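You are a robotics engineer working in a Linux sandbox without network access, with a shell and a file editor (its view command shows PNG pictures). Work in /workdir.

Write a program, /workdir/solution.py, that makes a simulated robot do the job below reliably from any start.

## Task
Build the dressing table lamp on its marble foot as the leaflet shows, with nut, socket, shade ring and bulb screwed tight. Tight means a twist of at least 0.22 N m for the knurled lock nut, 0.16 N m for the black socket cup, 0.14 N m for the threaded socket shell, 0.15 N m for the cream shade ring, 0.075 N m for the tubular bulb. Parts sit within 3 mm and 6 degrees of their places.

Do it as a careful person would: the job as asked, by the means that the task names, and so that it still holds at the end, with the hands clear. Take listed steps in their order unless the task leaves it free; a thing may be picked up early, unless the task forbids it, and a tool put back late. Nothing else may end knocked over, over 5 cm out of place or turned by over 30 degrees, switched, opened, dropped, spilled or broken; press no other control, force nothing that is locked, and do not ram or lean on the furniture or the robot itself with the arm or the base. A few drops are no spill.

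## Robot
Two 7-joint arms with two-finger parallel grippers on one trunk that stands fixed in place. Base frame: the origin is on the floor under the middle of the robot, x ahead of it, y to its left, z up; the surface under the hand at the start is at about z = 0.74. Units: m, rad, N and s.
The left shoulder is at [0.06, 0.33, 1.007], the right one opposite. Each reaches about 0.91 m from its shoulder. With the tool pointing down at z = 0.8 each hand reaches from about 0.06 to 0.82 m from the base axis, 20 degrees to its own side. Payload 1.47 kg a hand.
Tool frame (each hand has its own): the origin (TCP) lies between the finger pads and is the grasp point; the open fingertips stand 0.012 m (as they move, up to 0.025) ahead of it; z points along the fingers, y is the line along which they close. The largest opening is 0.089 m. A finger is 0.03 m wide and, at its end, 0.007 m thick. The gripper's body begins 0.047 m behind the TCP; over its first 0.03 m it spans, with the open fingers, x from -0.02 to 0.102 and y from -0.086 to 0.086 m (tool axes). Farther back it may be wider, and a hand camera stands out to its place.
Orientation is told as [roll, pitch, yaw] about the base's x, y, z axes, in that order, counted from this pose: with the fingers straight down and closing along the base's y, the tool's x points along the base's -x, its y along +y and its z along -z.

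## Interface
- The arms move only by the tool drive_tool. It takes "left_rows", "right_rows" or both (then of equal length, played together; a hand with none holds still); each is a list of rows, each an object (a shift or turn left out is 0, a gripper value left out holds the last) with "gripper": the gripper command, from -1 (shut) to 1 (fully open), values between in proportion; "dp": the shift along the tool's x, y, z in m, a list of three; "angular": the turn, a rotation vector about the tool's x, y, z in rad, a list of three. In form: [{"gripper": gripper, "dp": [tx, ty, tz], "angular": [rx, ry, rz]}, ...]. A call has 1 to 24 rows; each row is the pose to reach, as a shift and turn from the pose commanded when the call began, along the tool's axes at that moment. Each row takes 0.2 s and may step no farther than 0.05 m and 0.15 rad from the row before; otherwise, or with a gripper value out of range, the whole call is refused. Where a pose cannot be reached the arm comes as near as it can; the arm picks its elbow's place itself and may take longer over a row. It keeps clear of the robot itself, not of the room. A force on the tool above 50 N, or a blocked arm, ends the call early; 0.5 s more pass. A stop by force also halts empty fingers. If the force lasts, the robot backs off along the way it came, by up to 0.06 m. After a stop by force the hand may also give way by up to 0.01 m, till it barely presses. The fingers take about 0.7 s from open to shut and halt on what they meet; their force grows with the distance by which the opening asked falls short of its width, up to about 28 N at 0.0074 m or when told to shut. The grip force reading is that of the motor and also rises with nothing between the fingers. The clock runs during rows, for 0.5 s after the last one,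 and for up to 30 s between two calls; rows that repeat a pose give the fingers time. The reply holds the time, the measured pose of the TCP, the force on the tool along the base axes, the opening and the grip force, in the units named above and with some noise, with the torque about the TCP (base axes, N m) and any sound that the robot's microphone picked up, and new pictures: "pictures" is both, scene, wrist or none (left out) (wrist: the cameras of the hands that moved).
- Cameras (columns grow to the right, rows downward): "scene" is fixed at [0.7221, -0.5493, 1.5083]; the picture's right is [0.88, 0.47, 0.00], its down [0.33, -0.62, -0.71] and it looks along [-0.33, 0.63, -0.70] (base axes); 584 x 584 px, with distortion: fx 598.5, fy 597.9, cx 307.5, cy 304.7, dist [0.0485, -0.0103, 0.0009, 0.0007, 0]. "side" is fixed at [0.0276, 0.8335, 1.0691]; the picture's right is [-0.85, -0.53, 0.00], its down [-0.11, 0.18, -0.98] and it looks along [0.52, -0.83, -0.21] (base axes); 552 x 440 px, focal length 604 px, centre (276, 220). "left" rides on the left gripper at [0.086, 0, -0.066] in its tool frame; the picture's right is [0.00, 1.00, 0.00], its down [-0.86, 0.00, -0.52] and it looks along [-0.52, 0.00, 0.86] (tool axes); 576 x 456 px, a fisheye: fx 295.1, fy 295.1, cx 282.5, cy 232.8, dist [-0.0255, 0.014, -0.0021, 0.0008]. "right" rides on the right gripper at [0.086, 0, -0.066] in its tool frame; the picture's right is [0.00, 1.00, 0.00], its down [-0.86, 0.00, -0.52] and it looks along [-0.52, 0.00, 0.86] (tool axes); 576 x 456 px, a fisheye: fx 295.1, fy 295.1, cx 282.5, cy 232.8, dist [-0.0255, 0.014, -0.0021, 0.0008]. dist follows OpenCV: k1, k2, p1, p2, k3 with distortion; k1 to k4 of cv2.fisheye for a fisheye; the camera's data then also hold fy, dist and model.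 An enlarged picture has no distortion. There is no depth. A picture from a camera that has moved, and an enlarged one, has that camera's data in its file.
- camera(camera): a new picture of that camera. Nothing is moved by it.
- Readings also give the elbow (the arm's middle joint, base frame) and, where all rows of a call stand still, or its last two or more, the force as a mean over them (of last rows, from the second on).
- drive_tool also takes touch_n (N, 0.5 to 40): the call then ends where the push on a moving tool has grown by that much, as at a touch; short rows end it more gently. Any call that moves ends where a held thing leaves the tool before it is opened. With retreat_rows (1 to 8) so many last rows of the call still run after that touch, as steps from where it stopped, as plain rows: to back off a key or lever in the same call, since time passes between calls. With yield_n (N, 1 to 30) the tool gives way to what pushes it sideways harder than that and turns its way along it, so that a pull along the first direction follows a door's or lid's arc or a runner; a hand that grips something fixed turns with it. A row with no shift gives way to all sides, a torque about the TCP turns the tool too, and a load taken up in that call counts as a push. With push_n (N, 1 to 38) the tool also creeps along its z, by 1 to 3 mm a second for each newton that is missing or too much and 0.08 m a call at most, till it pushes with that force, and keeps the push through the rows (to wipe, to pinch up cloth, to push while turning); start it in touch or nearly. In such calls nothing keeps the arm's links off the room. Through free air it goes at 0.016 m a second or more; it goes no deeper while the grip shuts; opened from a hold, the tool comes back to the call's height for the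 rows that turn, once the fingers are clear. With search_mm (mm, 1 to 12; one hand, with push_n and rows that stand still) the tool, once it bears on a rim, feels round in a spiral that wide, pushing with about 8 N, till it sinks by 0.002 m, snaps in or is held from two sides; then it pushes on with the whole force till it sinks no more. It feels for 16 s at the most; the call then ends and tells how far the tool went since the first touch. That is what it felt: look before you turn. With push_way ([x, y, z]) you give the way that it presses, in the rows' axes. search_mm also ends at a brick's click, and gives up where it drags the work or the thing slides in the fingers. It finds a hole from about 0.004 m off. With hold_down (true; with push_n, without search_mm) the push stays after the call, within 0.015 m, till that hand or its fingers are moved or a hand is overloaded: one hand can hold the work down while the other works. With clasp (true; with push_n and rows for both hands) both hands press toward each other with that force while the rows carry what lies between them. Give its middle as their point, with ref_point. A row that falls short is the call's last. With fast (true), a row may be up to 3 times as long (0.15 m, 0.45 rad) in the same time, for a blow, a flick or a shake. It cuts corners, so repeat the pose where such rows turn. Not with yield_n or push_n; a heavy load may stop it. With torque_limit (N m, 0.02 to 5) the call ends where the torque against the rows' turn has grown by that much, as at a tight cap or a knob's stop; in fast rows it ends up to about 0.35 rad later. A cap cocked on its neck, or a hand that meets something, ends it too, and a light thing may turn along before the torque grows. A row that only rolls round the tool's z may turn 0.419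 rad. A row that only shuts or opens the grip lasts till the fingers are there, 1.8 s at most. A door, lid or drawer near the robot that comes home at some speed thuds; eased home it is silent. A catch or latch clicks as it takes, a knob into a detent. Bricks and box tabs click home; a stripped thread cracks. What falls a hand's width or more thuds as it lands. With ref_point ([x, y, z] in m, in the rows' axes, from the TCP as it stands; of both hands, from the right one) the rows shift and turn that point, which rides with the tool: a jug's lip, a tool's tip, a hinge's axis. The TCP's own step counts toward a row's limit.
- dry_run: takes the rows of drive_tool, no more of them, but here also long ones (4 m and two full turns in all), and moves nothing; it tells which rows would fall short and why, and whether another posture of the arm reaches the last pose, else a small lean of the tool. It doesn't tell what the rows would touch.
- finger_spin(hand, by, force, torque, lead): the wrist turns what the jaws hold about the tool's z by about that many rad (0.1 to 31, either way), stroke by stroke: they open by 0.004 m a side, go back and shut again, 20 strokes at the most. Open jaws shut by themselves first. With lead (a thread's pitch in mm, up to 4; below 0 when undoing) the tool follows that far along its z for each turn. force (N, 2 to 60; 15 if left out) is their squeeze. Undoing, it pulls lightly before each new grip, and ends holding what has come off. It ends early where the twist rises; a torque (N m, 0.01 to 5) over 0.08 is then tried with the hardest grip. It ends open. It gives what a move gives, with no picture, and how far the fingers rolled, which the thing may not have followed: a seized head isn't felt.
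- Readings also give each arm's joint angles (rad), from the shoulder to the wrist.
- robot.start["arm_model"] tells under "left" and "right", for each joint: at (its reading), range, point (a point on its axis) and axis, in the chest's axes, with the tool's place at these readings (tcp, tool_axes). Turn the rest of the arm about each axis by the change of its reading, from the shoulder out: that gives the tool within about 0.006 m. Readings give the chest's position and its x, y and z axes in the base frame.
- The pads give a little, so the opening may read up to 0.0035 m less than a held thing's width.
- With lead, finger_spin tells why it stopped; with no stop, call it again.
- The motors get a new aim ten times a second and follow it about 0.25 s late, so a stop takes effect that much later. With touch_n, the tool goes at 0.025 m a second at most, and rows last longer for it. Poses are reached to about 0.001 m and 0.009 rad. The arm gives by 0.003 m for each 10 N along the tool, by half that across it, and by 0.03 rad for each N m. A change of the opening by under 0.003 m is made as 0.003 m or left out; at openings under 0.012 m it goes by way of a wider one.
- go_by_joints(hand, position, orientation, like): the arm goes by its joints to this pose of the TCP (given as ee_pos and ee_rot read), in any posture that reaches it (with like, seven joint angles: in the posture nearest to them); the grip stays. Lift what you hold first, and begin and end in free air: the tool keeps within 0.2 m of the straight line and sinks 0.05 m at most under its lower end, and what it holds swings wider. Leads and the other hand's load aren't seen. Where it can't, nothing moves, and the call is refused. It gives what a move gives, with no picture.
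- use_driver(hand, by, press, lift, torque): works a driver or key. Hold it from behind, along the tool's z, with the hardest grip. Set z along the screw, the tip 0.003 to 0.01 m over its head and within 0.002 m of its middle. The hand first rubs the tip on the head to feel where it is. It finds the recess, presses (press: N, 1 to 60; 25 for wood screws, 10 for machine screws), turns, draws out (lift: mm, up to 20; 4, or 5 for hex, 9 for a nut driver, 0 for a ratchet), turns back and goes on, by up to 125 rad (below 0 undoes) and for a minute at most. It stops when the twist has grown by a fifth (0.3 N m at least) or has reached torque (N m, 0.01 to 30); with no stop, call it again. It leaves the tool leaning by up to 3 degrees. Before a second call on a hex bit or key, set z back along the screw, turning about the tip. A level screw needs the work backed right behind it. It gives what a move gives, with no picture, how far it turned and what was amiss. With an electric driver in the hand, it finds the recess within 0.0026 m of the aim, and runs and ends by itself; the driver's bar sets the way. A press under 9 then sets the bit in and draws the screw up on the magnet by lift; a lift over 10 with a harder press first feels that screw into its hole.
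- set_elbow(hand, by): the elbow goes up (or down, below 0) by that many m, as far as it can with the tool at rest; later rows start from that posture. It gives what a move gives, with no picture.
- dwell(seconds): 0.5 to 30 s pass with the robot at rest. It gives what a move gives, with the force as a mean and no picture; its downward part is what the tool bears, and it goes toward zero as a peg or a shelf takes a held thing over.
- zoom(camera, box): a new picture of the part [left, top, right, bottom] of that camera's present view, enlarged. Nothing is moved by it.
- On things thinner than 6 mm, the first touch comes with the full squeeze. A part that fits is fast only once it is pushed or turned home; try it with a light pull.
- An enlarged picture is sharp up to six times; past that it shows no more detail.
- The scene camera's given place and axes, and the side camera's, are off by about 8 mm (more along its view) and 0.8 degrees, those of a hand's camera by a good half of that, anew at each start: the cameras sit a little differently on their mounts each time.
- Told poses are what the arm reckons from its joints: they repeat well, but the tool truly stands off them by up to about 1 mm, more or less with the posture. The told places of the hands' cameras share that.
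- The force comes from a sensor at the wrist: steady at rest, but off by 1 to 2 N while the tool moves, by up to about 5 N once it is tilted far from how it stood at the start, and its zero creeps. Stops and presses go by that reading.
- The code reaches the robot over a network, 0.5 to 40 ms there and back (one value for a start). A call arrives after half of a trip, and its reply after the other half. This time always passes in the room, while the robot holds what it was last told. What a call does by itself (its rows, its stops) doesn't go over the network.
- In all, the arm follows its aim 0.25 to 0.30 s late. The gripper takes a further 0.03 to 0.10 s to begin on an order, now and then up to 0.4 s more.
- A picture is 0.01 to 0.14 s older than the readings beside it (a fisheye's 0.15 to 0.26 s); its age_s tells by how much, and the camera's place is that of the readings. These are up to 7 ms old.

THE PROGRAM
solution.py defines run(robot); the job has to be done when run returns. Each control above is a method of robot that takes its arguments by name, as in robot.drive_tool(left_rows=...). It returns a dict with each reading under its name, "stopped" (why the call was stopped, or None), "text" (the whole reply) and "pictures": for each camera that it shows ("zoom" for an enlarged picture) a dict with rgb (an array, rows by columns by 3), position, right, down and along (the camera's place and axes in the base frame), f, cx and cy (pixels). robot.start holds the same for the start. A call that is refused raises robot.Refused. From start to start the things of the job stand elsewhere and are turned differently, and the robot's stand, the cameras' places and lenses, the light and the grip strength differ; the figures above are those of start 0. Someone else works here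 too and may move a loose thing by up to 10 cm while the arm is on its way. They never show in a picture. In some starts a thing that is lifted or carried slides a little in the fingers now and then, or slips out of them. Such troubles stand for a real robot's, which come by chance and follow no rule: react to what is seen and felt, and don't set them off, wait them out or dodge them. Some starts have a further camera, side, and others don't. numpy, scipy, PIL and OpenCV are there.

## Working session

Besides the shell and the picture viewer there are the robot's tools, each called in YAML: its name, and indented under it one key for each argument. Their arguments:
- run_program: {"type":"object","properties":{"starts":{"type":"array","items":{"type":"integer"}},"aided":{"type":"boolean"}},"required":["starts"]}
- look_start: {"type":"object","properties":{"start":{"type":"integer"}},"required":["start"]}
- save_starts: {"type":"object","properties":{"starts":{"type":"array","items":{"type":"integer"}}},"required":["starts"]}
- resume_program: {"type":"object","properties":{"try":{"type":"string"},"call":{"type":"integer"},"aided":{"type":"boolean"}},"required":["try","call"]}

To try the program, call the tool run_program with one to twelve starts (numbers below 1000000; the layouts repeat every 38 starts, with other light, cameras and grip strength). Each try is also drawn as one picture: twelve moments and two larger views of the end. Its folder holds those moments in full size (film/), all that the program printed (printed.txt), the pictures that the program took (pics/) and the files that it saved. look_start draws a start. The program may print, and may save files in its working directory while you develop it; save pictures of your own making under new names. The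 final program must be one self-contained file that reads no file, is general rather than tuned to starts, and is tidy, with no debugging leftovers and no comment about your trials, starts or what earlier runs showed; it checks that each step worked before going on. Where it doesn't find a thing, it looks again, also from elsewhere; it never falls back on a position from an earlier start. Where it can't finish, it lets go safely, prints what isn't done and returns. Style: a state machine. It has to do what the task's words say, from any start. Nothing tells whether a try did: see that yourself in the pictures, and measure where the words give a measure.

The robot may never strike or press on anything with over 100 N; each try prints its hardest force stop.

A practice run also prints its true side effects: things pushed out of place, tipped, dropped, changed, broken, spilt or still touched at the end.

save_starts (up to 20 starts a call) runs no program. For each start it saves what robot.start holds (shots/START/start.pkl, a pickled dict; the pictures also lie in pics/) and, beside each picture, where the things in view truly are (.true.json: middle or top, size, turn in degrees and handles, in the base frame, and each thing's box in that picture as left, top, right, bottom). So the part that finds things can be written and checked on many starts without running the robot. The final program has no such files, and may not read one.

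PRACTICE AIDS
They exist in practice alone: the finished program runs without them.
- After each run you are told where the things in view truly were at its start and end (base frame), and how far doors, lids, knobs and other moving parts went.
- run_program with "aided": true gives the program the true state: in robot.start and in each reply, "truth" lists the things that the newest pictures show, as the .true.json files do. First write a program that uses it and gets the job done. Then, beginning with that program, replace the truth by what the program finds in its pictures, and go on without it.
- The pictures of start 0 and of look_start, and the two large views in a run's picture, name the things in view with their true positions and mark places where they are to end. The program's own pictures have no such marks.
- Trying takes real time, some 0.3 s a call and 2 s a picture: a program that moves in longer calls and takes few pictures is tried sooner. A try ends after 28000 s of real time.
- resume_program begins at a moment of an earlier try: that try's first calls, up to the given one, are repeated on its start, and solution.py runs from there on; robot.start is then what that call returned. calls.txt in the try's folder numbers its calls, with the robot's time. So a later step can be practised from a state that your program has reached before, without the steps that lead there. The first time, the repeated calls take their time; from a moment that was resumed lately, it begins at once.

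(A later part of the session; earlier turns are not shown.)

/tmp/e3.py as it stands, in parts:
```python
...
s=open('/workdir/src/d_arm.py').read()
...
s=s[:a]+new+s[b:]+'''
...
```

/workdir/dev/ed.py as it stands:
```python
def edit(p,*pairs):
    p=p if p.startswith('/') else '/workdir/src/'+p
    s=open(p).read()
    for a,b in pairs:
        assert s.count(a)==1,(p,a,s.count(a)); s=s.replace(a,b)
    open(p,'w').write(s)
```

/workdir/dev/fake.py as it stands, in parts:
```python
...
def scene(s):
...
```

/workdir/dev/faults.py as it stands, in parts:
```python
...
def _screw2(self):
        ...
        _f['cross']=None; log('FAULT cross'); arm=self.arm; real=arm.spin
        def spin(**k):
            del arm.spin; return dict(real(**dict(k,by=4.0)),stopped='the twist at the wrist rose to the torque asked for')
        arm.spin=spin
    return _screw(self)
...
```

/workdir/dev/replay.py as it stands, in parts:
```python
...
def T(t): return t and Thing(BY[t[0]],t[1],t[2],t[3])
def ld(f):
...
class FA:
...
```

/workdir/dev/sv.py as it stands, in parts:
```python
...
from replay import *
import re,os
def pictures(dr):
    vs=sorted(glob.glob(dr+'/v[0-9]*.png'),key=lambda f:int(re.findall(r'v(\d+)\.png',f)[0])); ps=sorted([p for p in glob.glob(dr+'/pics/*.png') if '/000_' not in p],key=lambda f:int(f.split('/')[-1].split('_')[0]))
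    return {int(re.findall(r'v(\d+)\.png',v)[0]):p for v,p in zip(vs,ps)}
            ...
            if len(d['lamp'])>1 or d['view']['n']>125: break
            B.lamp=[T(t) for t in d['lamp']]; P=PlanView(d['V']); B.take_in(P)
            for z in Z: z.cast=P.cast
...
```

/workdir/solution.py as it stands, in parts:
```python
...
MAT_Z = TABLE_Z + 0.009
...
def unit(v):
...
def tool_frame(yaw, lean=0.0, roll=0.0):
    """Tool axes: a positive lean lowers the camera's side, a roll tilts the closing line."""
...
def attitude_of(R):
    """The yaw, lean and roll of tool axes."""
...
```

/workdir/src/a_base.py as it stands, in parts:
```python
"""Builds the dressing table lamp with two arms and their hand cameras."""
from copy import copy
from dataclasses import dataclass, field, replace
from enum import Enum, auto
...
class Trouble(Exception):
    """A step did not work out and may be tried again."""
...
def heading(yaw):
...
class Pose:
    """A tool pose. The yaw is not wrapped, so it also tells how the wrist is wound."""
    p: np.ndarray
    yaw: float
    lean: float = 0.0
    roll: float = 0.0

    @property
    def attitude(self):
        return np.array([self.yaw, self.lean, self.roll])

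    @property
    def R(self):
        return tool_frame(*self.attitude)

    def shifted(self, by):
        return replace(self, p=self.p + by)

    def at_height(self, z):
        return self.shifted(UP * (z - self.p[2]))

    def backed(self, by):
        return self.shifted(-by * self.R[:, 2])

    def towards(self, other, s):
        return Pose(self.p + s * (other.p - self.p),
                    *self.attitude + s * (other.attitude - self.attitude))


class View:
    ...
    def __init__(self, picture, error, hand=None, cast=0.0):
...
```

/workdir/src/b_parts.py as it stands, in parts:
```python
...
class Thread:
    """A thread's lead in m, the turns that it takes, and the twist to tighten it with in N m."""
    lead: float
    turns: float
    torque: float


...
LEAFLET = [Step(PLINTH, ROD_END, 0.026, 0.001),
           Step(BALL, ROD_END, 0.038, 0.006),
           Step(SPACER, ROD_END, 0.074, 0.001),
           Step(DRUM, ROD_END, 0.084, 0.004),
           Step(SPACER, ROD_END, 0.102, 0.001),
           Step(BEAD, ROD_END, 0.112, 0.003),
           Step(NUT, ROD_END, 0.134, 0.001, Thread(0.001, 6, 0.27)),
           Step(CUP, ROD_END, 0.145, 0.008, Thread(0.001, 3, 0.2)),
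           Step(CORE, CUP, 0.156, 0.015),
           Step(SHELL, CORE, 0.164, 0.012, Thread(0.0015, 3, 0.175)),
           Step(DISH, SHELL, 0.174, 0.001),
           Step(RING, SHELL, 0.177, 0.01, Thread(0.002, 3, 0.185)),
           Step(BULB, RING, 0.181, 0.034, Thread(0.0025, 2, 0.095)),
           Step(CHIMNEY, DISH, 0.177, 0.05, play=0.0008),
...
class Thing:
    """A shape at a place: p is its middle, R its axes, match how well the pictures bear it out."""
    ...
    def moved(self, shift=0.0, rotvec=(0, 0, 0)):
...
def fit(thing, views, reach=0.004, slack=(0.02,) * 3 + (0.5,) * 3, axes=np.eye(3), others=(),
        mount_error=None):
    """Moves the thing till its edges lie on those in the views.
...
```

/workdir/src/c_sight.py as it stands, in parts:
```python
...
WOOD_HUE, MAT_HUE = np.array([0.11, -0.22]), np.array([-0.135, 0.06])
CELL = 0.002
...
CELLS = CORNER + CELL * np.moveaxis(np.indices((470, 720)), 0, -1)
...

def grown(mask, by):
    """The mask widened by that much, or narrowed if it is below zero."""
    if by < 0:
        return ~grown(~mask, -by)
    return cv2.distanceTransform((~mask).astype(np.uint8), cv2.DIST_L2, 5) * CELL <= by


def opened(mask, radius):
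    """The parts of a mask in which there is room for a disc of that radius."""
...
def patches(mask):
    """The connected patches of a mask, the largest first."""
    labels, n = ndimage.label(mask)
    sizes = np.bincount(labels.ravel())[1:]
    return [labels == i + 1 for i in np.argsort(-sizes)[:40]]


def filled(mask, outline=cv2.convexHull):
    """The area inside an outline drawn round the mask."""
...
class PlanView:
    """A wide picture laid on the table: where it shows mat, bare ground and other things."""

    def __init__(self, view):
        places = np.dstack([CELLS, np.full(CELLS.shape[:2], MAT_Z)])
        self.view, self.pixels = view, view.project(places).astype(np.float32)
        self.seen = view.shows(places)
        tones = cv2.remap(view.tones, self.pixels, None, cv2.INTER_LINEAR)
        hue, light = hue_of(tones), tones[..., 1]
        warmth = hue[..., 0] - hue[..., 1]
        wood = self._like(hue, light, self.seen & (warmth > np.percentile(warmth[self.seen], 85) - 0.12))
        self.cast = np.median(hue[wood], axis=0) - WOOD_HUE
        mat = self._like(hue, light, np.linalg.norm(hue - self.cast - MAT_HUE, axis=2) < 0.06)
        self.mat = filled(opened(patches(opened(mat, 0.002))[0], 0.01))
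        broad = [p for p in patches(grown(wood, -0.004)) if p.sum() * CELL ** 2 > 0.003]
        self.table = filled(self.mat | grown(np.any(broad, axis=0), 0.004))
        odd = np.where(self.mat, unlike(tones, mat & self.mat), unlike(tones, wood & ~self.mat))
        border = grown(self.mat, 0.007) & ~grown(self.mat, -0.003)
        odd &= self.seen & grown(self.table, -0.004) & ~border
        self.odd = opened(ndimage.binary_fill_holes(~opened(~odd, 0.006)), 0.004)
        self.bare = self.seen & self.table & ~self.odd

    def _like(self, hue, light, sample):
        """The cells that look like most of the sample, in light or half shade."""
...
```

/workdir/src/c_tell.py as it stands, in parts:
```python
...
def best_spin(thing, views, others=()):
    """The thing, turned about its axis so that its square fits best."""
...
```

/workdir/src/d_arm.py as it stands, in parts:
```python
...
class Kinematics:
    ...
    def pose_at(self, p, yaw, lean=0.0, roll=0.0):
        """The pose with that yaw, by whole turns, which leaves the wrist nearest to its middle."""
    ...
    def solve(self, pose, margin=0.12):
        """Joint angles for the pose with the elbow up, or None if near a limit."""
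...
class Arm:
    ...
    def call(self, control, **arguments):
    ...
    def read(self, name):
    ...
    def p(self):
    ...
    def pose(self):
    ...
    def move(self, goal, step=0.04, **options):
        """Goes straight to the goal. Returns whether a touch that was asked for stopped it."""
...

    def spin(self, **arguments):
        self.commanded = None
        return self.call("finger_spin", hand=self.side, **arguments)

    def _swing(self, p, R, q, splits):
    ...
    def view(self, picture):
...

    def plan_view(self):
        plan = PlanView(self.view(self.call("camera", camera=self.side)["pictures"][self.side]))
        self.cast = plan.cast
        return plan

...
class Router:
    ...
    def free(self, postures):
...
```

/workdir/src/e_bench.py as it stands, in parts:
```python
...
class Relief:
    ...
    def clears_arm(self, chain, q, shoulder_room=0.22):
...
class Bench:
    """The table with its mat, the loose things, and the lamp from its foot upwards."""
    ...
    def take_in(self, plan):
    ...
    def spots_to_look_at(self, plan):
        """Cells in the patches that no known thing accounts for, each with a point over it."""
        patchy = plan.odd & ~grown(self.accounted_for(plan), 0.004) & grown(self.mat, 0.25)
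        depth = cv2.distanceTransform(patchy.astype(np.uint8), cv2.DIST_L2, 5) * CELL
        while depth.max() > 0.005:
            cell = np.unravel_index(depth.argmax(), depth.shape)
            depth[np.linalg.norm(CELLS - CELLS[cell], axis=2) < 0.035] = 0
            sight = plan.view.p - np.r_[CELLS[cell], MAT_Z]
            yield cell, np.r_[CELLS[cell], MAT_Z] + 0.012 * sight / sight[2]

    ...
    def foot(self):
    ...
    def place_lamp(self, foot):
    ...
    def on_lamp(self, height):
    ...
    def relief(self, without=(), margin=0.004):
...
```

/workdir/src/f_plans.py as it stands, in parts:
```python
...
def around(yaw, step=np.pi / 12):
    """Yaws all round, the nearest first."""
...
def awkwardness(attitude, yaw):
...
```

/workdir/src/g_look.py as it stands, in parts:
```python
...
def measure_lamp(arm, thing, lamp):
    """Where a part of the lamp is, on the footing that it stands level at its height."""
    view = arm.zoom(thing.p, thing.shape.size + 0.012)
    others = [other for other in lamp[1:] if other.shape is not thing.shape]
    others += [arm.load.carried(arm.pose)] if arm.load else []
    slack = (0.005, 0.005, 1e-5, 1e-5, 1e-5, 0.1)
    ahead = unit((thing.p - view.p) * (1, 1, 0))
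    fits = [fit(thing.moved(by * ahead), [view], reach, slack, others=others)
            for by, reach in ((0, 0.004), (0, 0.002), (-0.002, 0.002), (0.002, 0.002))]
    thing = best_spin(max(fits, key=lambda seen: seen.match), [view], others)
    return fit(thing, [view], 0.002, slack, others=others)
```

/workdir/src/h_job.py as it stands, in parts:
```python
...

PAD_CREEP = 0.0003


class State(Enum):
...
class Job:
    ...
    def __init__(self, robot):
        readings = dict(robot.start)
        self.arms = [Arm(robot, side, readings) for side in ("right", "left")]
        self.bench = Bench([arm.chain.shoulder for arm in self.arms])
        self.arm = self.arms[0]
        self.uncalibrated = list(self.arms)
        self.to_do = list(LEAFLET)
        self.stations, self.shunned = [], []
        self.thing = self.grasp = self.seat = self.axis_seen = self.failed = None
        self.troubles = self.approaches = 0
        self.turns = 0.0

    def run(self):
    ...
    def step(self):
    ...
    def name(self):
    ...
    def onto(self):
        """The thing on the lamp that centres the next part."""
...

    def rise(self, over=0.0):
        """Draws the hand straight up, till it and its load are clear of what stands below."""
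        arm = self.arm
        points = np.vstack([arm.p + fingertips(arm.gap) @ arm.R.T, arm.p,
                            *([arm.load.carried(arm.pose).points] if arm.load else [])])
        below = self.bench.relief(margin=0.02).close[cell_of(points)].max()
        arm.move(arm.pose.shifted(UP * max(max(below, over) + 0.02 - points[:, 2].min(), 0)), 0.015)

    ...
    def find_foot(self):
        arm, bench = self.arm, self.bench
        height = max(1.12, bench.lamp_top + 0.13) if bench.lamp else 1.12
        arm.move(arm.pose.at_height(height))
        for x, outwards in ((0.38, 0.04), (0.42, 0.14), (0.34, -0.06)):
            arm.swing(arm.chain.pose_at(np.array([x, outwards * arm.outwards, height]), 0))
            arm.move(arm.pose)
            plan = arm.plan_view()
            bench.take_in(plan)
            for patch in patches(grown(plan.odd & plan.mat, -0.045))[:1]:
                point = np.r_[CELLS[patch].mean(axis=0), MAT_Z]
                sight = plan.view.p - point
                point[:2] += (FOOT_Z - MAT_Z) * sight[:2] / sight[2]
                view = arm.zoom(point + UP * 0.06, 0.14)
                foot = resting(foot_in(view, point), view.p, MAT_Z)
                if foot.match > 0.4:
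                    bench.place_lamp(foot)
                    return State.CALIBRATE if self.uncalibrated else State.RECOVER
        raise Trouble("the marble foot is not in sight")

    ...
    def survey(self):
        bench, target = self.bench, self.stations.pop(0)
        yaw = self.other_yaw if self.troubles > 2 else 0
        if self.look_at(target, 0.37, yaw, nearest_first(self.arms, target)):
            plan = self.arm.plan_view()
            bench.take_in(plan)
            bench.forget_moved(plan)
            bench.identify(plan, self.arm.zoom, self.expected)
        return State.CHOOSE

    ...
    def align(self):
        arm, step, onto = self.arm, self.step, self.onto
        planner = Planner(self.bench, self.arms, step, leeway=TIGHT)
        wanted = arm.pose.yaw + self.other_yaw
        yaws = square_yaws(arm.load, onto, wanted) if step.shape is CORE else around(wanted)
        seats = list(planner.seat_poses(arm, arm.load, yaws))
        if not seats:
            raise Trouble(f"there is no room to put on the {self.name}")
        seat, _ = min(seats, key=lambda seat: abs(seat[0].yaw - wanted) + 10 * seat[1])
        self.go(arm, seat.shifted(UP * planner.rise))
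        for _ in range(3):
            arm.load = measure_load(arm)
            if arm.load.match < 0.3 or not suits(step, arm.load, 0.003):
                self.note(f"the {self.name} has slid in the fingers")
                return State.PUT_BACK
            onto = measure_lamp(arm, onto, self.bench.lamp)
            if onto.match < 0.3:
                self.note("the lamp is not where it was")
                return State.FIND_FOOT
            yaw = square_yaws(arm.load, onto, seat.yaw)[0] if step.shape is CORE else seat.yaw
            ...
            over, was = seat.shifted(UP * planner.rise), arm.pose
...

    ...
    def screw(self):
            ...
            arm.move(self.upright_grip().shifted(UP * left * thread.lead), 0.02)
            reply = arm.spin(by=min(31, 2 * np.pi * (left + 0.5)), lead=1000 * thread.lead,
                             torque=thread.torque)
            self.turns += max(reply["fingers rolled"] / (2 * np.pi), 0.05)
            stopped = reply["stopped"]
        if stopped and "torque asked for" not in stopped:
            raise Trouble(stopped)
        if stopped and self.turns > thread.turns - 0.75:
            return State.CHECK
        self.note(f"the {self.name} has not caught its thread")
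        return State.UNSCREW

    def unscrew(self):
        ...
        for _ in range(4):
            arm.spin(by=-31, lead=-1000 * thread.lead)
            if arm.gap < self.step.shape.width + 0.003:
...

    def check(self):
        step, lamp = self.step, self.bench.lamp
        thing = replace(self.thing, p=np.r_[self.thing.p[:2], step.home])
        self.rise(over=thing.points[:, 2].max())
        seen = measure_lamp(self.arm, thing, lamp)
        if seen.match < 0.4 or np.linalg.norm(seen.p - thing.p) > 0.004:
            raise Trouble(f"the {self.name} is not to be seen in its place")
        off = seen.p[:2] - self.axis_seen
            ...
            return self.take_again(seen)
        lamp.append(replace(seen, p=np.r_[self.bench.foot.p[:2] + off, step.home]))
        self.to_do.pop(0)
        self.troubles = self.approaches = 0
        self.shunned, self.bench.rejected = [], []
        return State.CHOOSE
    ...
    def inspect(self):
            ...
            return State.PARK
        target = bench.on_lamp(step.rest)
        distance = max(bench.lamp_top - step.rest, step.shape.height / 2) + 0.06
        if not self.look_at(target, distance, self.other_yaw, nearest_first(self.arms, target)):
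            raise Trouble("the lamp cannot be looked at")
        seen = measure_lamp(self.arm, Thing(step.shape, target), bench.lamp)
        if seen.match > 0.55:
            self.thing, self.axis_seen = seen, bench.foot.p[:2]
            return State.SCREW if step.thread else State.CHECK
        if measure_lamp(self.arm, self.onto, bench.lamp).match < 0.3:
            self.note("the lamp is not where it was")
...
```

```bash
cd /workdir/dev; export OMP_NUM_THREADS=1; python3 - <<'E'
from ed import edit
edit('a_base.py',("from copy import copy\n","import re\nfrom copy import copy\n"))
edit('c_sight.py',
("    def __init__(self, view):\n","    def __init__(self, view, known_mat):\n"),
("""        wood = self._like(hue, light, self.seen & (warmth > np.percentile(warmth[self.seen], 85) - 0.12))
""","""        wood = self._like(hue, light, warmth > np.percentile(warmth[self.seen], 85) - 0.12)
"""),
("""        mat = self._like(hue, light, np.linalg.norm(hue - self.cast - MAT_HUE, axis=2) < 0.06)
        self.mat = filled(opened(patches(opened(mat, 0.002))[0], 0.01))
""","""        likely = known_mat if known_mat.any() else self.seen
        mat = self._like(hue, light,
                         likely & (np.linalg.norm(hue - self.cast - MAT_HUE, axis=2) < 0.06))
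        most = max(patches(opened(mat, 0.002)), key=lambda patch: (patch & likely).sum())
        self.mat = filled(opened(most, 0.01))
"""))
edit('d_arm.py',
("""    def plan_view(self):
        plan = PlanView(self.view(self.call("camera", camera=self.side)["pictures"][self.side]))
""","""    def plan_view(self, known_mat):
        picture = self.call("camera", camera=self.side)["pictures"][self.side]
        plan = PlanView(self.view(picture), known_mat)
"""),
("""    def spin(self, **arguments):
        self.commanded = None
        return self.call("finger_spin", hand=self.side, **arguments)
""","""    def spin(self, turns, lead, **options):
        \"\"\"Turns the thing between the fingers. Returns the turns made, and the reason of a stop.\"\"\"
        self.commanded = None
        reply = self.call("finger_spin", hand=self.side, lead=1000 * lead * np.sign(turns).item(),
                          by=np.clip(2 * np.pi * turns, -31, 31).item(), **options)
        return reply["fingers rolled"] / (2 * np.pi), reply["stopped"]
"""))
edit('b_parts.py',
('''    """A thread's lead in m, the turns that it takes, and the twist to tighten it with in N m."""
    lead: float
    turns: float
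    torque: float
''','''    """A thread's lead in m, the turns that it takes, and the twist in N m that counts as tight."""
    lead: float
    turns: float
    tight: float

    @property
    def torque(self):
        """The twist to tighten it with."""
        return 1.24 * self.tight

    def is_tight(self, stop):
        """Whether the reason for which the spinning stopped tells of enough twist."""
        told = re.search(r"at about ([\\d.]+) N m", stop)
        return float(told[1]) > 1.1 * self.tight if told else "torque asked for" in stop
'''),
("Thread(0.001, 6, 0.27)","Thread(0.001, 6, 0.22)"),("Thread(0.001, 3, 0.2)","Thread(0.001, 3, 0.16)"),
("Thread(0.0015, 3, 0.175)","Thread(0.0015, 3, 0.14)"),("Thread(0.002, 3, 0.185)","Thread(0.002, 3, 0.15)"),
("Thread(0.0025, 2, 0.095)","Thread(0.0025, 2, 0.075)"),
('''    @property
    def rest(self):
        """The height of the part's middle once it is put on, before any screwing."""
        return self.home + (self.thread.lead * self.thread.turns if self.thread else 0)
''','''    @property
    def rest(self):
        """The height of the part's middle once it is put on, before any screwing."""
        return self.height_after(0)

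    def height_after(self, turns):
        thread = self.thread
        return self.home + (thread.lead * max(thread.turns - turns, 0) if thread else 0)
'''))
edit('g_look.py',
("""    thing = best_spin(max(fits,""","""    if max(seen.match for seen in fits) < 0.72:
        fits += [fit(thing.moved(0.005 * heading(yaw)), [view], 0.004, slack, others=others)
                 for yaw in around(0, np.pi / 3)]
    thing = best_spin(max(fits,"""))
edit('h_job.py',
("PAD_CREEP = 0.0003\n","PAD_CREEP = 0.0003\nON_LAMP = 0.55\n"),
("""            plan = arm.plan_view()
            bench.take_in(plan)
            for patch""","""            plan = arm.plan_view(bench.mat)
            for patch"""),
("""                if foot.match > 0.4:
                    bench.place_lamp(foot)
""","""                if foot.match > 0.4:
                    bench.take_in(plan)
                    bench.place_lamp(foot)
"""),
("plan = self.arm.plan_view()","plan = self.arm.plan_view(bench.mat)"),
("if onto.match < 0.3:","if onto.match < ON_LAMP:"),
("""            reply = arm.spin(by=min(31, 2 * np.pi * (left + 0.5)), lead=1000 * thread.lead,
                             torque=thread.torque)
            self.turns += max(reply["fingers rolled"] / (2 * np.pi), 0.05)
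            stopped = reply["stopped"]
        if stopped and "torque asked for" not in stopped:
            raise Trouble(stopped)
        if stopped and self.turns > thread.turns - 0.75:
            return State.CHECK
""","""            turns, stopped = arm.spin(left + 0.5, thread.lead, torque=thread.torque)
            self.turns += max(turns, 0.05)
        if stopped and not thread.is_tight(stopped):
            raise Trouble(stopped)
        if stopped and self.turns > thread.turns - 0.75:
            return State.CHECK
"""),
("arm.spin(by=-31, lead=-1000 * thread.lead)","arm.spin(-5, thread.lead)"),
("if seen.match < 0.4 or np","if seen.match < ON_LAMP or np"),
("        self.troubles = self.approaches = 0\n        self.shunned, self.bench","        self.troubles = self.approaches = self.turns = 0\n        self.shunned, self.bench"),
("""        self.troubles = self.approaches = 0
        self.turns = 0.0
""","""        self.troubles = self.approaches = self.turns = 0
"""),
("        self.turns = 0.0\n        arm.move(seat","        self.turns = 0\n        arm.move(seat"),
("target = bench.on_lamp(step.rest)\n        distance","target = bench.on_lamp(step.height_after(self.turns))\n        distance"),
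("if seen.match > 0.55:\n            self.thing, self","if seen.match > ON_LAMP:\n            self.thing, self"),
("bench.lamp).match < 0.3:","bench.lamp).match < ON_LAMP:"))
edit('/workdir/dev/faults.py',("""        def spin(**k):
            del arm.spin; return dict(real(**dict(k,by=4.0)),stopped='the twist at the wrist rose to the torque asked for')
""","""        def spin(turns,lead,**k):
            del arm.spin; return real(0.65,lead,**k)[0],'the twist at the wrist rose to the torque asked for'
"""))
edit('/workdir/dev/sv.py',("P=PlanView(d['V'])","P=PlanView(d['V'],B.mat)"))
E
cat > t46.py <<'E'
# measure_lamp on saved views, with shifted first guesses
from replay import *
import re,collections
rng=np.random.default_rng(int(sys.argv[3]) if len(sys.argv)>3 else 0); sh=float(sys.argv[2])
R=collections.defaultdict(list)
for f in sorted(glob.glob('../runs/%s/v*_lamp.pkl'%sys.argv[1])):
    d=ld(f); th=T(d['thing']); old=T(d['got'])
    if sh and old.match<0.6: continue
    if not sh and old.match>0.72: continue
    if sh: th=replace(old,p=old.p+heading(rng.uniform(0,6.3))*sh)
    r=measure_lamp(FA(d),th,[T(t) for t in d['others']]); mv=np.linalg.norm(r.p-old.p)*1000
    n=th.shape.name.split()[-1]+('+load' if d['load'] else '')
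    if sh: R[n].append((mv,r.match))
    else: R[n].append('%.2f>%.2f%s'%(old.match,r.match,'(%.0f)'%mv if mv>1 else ''))
for n,v in R.items():
    if sh: v=np.array(v); print(n,len(v),'wrong',np.round(v[v[:,0]>1.0],2).tolist())
    else: print(n,*sorted(v))
E
(python3 t46.py '023*' 0 > /tmp/a.txt &  python3 t46.py '022_start[12]*' 0.006 > /tmp/b.txt; wait); cat /tmp/a.txt /tmp/b.txt
```

```text
ball 0.13>0.13 0.15>0.15 0.15>0.15 0.16>0.16 0.63>0.63 0.63>0.63 0.67>0.67 0.67>0.67 0.68>0.68 0.68>0.68 0.69>0.69 0.70>0.70 0.71>0.71 0.71>0.71 0.72>0.72
dish 0.16>0.17(11) 0.18>0.19(3) 0.18>0.21(12) 0.19>0.19 0.19>0.24(12) 0.26>0.26
shell+load 0.08>0.09(7) 0.10>0.10(9) 0.66>0.66 0.68>0.68 0.69>0.69 0.69>0.69 0.70>0.70 0.71>0.71 0.71>0.71
crown 0.27>0.27(4) 0.29>0.29 0.30>0.30 0.31>0.32(7) 0.32>0.32 0.32>0.33 0.33>0.34 0.34>0.34 0.36>0.36 0.36>0.36 0.36>0.36
drum 0.19>0.27(12) 0.21>0.21 0.21>0.28(8) 0.23>0.23 0.26>0.25
core 0.17>0.27(6) 0.19>0.26(7) 0.20>0.37(9)
shell 0.27>0.34(3) 0.29>0.34(5) 0.30>0.32(3)
bulb 0.18>0.41(7) 0.19>0.22(2)
plinth 0.07>0.07 0.08>0.09(6) 0.09>0.09 0.12>0.12(6) 0.71>0.71 0.72>0.72
end+load 0.10>0.09(6) 0.10>0.13(7) 0.39>0.40 0.41>0.40 0.71>0.71
nut 0.16>0.18(4) 0.24>0.40(11) 0.24>0.40(5) 0.26>0.44(5) 0.34>0.42(6) 0.35>0.35 0.42>0.44(5) 0.42>0.46(5) 0.65>0.65
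end 0.06>0.38(11)
ring 0.44>0.44 0.45>0.48(5)
spacer 0.24>0.33(9) 0.25>0.33(9) 0.29>0.29 0.30>0.38(11) 0.33>0.44(10) 0.35>0.35 0.71>0.71
bead 0.27>0.27 0.28>0.60(10)
chimney 0.17>0.25(4) 0.22>0.25(9)
ring+load 0.52>0.80(5) 0.52>0.80(6)
end+load 49 wrong []
plinth 6 wrong []
ball 6 wrong []
spacer 12 wrong []
drum 6 wrong []
bead 6 wrong []
nut 6 wrong []
cup 6 wrong []
cup+load 6 wrong []
core 6 wrong []
core+load 6 wrong []
shell 6 wrong []
shell+load 12 wrong [[2.89, 0.52]]
dish 6 wrong []
ring 6 wrong []
ring+load 6 wrong []
bulb 6 wrong []
dish+load 5 wrong []
chimney 5 wrong []
chimney+load 5 wrong []
crown 5 wrong []
```

```bash
cd /workdir/dev; export OMP_NUM_THREADS=1; python3 - <<'E'
from ed import edit
edit('h_job.py',
("ON_LAMP = 0.55\n",""),
("""    def rise(self, over=0.0):""","""    def find_on_lamp(self, thing, within=0.02):
        \"\"\"The thing as the hand's camera shows it, if it is that near to where it should be.\"\"\"
        seen = measure_lamp(self.arm, thing, self.bench.lamp)
        return seen if seen.match > 0.55 and np.linalg.norm(seen.p - thing.p) < within else None

    def rise(self, over=0.0):"""),
("""            onto = measure_lamp(arm, onto, self.bench.lamp)
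            if onto.match < ON_LAMP:
""","""            onto = self.find_on_lamp(onto)
            if onto is None:
"""),
("""        step, lamp = self.step, self.bench.lamp
""","""        step, bench = self.step, self.bench
"""),
("""        seen = measure_lamp(self.arm, thing, lamp)
        if seen.match < ON_LAMP or np.linalg.norm(seen.p - thing.p) > 0.004:
""","""        seen = self.find_on_lamp(thing, within=0.004)
        if seen is None:
"""),
("""        lamp.append(replace(seen, p=np.r_[self.bench.foot.p[:2] + off, step.home]))
""","""        bench.place_lamp(bench.foot.moved(np.r_[self.axis_seen - bench.foot.p[:2], 0] / 2))
        bench.lamp.append(replace(seen, p=np.r_[bench.foot.p[:2] + off, step.home]))
"""),
("self.shunned, self.bench.rejected = [], []","self.shunned, bench.rejected = [], []"),
("""        seen = measure_lamp(self.arm, Thing(step.shape, target), bench.lamp)
        if seen.match > ON_LAMP:
""","""        seen = self.find_on_lamp(Thing(step.shape, target), within=0.006)
        if seen:
"""),
("if measure_lamp(self.arm, self.onto, bench.lamp).match < ON_LAMP:","if not self.find_on_lamp(self.onto):"))
E
cat > t47.py <<'E'
from fake import *
arms,B=scene(36); ch=arms[1].chain
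B.things=[]; B.lamp+=[Thing(s.shape,B.on_lamp(s.home)) for s in LEAFLET[:-1]]; print(B.foot.p)
R=B.relief()
for z in(0.79,0.82,0.84,0.86,0.88,0.9): print(z,R.clears_arm(ch,ch.solve(ch.pose_at(np.array([0.552,-0.01,z]),3.75))))
E
python3 t47.py; (python3 t41.py $(seq 0 18) > /tmp/a.txt & python3 t41.py $(seq 19 37) > /tmp/b.txt; wait); cat /tmp/a.txt /tmp/b.txt
```

```text
[ 0.493  -0.135   0.8255]
0.79 False
0.82 False
0.84 True
0.86 True
0.88 True
0.9 True
0 42s 
1 27s crown.lamp c2 n3 1s
2 11s 
3 6s 
4 8s 
5 28s 
6 15s 
7 11s 
8 10s 
9 7s crown.lamp c2 n3 1s
10 10s 
11 9s 
12 12s 
13 11s 
14 11s cup.down c2 n3 2s
15 9s 
16 14s crown.down c2 n3 1s
17 10s 
18 11s 
19 34s 
20 29s 
21 8s 
22 29s 
23 9s 
24 11s 
25 9s crown.lamp c2 n3 1s
26 11s 
27 13s 
28 9s 
29 7s 
30 18s crown.lamp c2 n3 1s
31 12s 
32 11s 
33 10s 
34 10s 
35 10s 
36 11s 
37 9s crown.lamp c2 n3 1s
```

```bash
cd /workdir/dev; export OMP_NUM_THREADS=1; cat > t45.py <<'E'
from replay import *
for dr in sorted(glob.glob('../runs/'+sys.argv[1])):
    out=[]; B=Bench([])
    for f in sorted(glob.glob(dr+'/v*_plan.pkl'),key=lambda f:int(f.split('/v')[-1].split('_')[0])):
        d=ld(f); foot=T(d['lamp'][0])
        try: P=PlanView(d['V'],B.mat)
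        except Exception as e: out.append('X'+str(e)); continue
        B.take_in(P)
        true=np.all(np.abs(CELLS-foot.p[:2])<[0.149,0.307],axis=2)
        over=(P.mat&~grown(true,0.008)).sum()
        if over>0: out.append('%s:%d'%(f[-12:-9],over))
    print(dr[8:],out,'%.3f'%((B.mat&true).sum()/true.sum()),flush=True)
E
(python3 t45.py '02[123]*' > /tmp/a.txt & python3 sv.py '023*' > /tmp/b.txt; wait); cat /tmp/a.txt /tmp/b.txt
```

```text
021_start11 [] 1.000
021_start12 [] 1.000
021_start13 [] 0.993
021_start15 [] 1.000
021_start16 [] 1.000
021_start17 [] 0.993
021_start19 [] 0.987
021_start2 [] 0.993
021_start21 [] 0.997
021_start23 [] 1.000
021_start4 [] 0.993
021_start8 [] 0.997
022_start11 [] 1.000
022_start12 [] 0.993
022_start25 [] 1.000
022_start27 ['078:32'] 0.998
022_start28 [] 1.000
022_start29 [] 0.993
022_start30 [] 1.000
022_start31 [] 1.000
022_start32 [] 1.000
022_start34 [] 0.993
022_start35 [] 1.000
022_start9 [] 0.993
023_start1 [] 1.000
023_start14 [] 1.000
023_start20 [] 1.000
023_start22 [] 1.000
023_start24 [] 1.000
023_start28 [] 1.000
023_start32 [] 1.000
023_start33 ['098:69', '696:50'] 0.993
023_start36 ['263:26'] 1.000
023_start37 [] 0.993
023_start5 [] 1.000
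023_start7 [] 1.000
023_start1 missing [] 30
023_start14 missing [] 63
     dish m=0.66 err [-2.9, -5.2, 0.0] tilt 0/0 [ 0.568 -0.326  0.745]
023_start20 missing [] 36
023_start22 missing [] 29
023_start24 missing [] 23
023_start28 missing [] 40
023_start32 missing [] 22
023_start33 missing [] 58
023_start36 missing [] 79
     spacer m=0.65 err [1.1, 1.1, 2.1] tilt 10/0 [0.425 0.054 0.756]
023_start37 missing [] 34
023_start5 missing [] 31
023_start7 missing [] 38
2 204
```

```bash
cd /workdir
awk 'length>100{print FILENAME":"FNR": "$0}' src/*.py
```

```text
src/b_parts.py:142:     return [(radius - bevel, 0), (radius, bevel), (radius, height - bevel), (radius - bevel, height)]
src/c_tell.py:88:         scores = np.tensordot(weight / weight.sum(), self.windows[way.astype(int) % self.WAYS, u, v], 1)
src/d_arm.py:310:             column = self.free((pose, q + drift * (np.abs(drift).max() > 0.5)) for pose, q in column)
src/d_arm.py:339:             return np.abs(np.diff([self.joints, detour[0][2], detour[1][2], last[0][1]], 1, 0)).sum()
src/e_bench.py:165:         room = cv2.distanceTransform((relief.close < MAT_Z + 0.001).astype(np.uint8), cv2.DIST_L2, 5)
src/f_plans.py:153:     found = [attitude_of(frame @ tool_frame(spin, upright)) for frame in frames for spin in around(0)]
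src/f_plans.py:183:         """Poses in which the arm has its load on the lamp, each with the strain of hovering over."""
src/f_plans.py:225:         """Grasps from which it can be set down at one of these slants, each with the lean for it."""
src/f_plans.py:233:                         cost = (rank + abs(lean) + 2.5 * abs(slant) + awkwardness(attitude, arm.pose.yaw)
src/g_look.py:58:         places += [replace(swung, p=pads + along * axis + across * aside) for along, across in product(
src/g_look.py:68:     expected = best_spin(fit(expected, [view], 0.002, (0.002, 0.001, 0.0002) + (0.002,) * 3, pose.R),
src/h_job.py:297:         """The place for the next part: on the thing seen, as near to the lamp's axis as it may be."""
src/h_job.py:300:         return np.r_[seen.p[:2] - unit(off) * min(np.linalg.norm(off), self.step.play), self.step.rest]
```

```bash
cd /workdir/dev; export OMP_NUM_THREADS=1; python3 - <<'E'
from ed import edit
edit('b_parts.py',("""    return [(radius - bevel, 0), (radius, bevel), (radius, height - bevel), (radius - bevel, height)]
""","""    inner = radius - bevel
    return [(inner, 0), (radius, bevel), (radius, height - bevel), (inner, height)]
"""))
edit('c_tell.py',("""        scores = np.tensordot(weight / weight.sum(), self.windows[way.astype(int) % self.WAYS, u, v], 1)
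""","""        windows = self.windows[way.astype(int) % self.WAYS, u, v]
        scores = np.tensordot(weight / weight.sum(), windows, 1)
"""))
edit('d_arm.py',("""            column = self.free((pose, q + drift * (np.abs(drift).max() > 0.5)) for pose, q in column)
""","""            drift *= np.abs(drift).max() > 0.5
            column = self.free((pose, q + drift) for pose, q in column)
"""),
("""            return np.abs(np.diff([self.joints, detour[0][2], detour[1][2], last[0][1]], 1, 0)).sum()
""","""            postures = [self.joints, detour[0][2], detour[1][2], last[0][1]]
            return np.abs(np.diff(postures, axis=0)).sum()
"""))
edit('e_bench.py',("""        room = cv2.distanceTransform((relief.close < MAT_Z + 0.001).astype(np.uint8), cv2.DIST_L2, 5)
        room = room * CELL * grown(self.mat, -shape.size - 0.012)
""","""        room = depth_in(relief.close < MAT_Z + 0.001) * grown(self.mat, -shape.size - 0.012)
"""),
("depth = cv2.distanceTransform(patchy.astype(np.uint8), cv2.DIST_L2, 5) * CELL","depth = depth_in(patchy)"))
edit('c_sight.py',("""def grown(mask, by):""",'''def depth_in(mask):
    """How far inside the mask each cell lies."""
    return cv2.distanceTransform(mask.astype(np.uint8), cv2.DIST_L2, 5) * CELL


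def grown(mask, by):'''),
("""    if by < 0:
        return ~grown(~mask, -by)
    return cv2.distanceTransform((~mask).astype(np.uint8), cv2.DIST_L2, 5) * CELL <= by
""","""    return depth_in(mask) > -by if by < 0 else depth_in(~mask) <= by
"""),
("labels, n = ndimage.label(mask)","labels, _ = ndimage.label(mask)"))
edit('f_plans.py',("""    found = [attitude_of(frame @ tool_frame(spin, upright)) for frame in frames for spin in around(0)]
""","""    found = [attitude_of(frame @ tool_frame(spin, upright))
             for frame, spin in product(frames, around(0))]
"""),
("Poses in which the arm has its load on the lamp, each with the strain of hovering over.","Poses that have the arm's load on the lamp, each with the strain of hovering over."),
("Grasps from which it can be set down at one of these slants, each with the lean for it.","Grasps from which it can be set down at one of these slants, and the leans for that."),
("""                        cost = (rank + abs(lean) + 2.5 * abs(slant) + awkwardness(attitude, arm.pose.yaw)
                                - 1000""","""                        cost = (rank + abs(lean) + 2.5 * abs(slant)
                                + awkwardness(attitude, arm.pose.yaw)
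                                - 1000"""))
edit('g_look.py',("""        places += [replace(swung, p=pads + along * axis + across * aside) for along, across in product(
            np.linspace(-0.55, 0.55, 11) * thing.shape.height, np.linspace(-0.014, 0.014, 5))]
""","""        places += [replace(swung, p=pads + along * axis + across * aside)
                   for along in np.linspace(-0.55, 0.55, 11) * thing.shape.height
                   for across in np.linspace(-0.014, 0.014, 5)]
"""),
("""    expected = best_spin(fit(expected, [view], 0.002, (0.002, 0.001, 0.0002) + (0.002,) * 3, pose.R),
                         [view])
""","""    expected = fit(expected, [view], 0.002, (0.002, 0.001, 0.0002) + (0.002,) * 3, pose.R)
    expected = best_spin(expected, [view])
"""))
edit('h_job.py',("The place for the next part: on the thing seen, as near to the lamp's axis as it may be.","The next part's place: on the thing seen, as near to the lamp's axis as it may be."),
("""        return np.r_[seen.p[:2] - unit(off) * min(np.linalg.norm(off), self.step.play), self.step.rest]
""","""        inwards = -unit(off) * min(np.linalg.norm(off), self.step.play)
        return np.r_[seen.p[:2] + inwards, self.step.rest]
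"""))
E
cd ..; awk 'length>100{print FILENAME":"FNR": "$0}' src/*.py; cd dev; python3 t41.py 14 36; python3 sv.py '023_start1'; cd ..; python3 dev/build.py dev/trace.py; python3 -c "import ast;ast.parse(open('solution.py').read())"; wc -l solution.py
```

```text
14 33s cup.down c2 n3 2s
36 21s 
023_start1 missing [] 28
0 17
2228 solution.py
```

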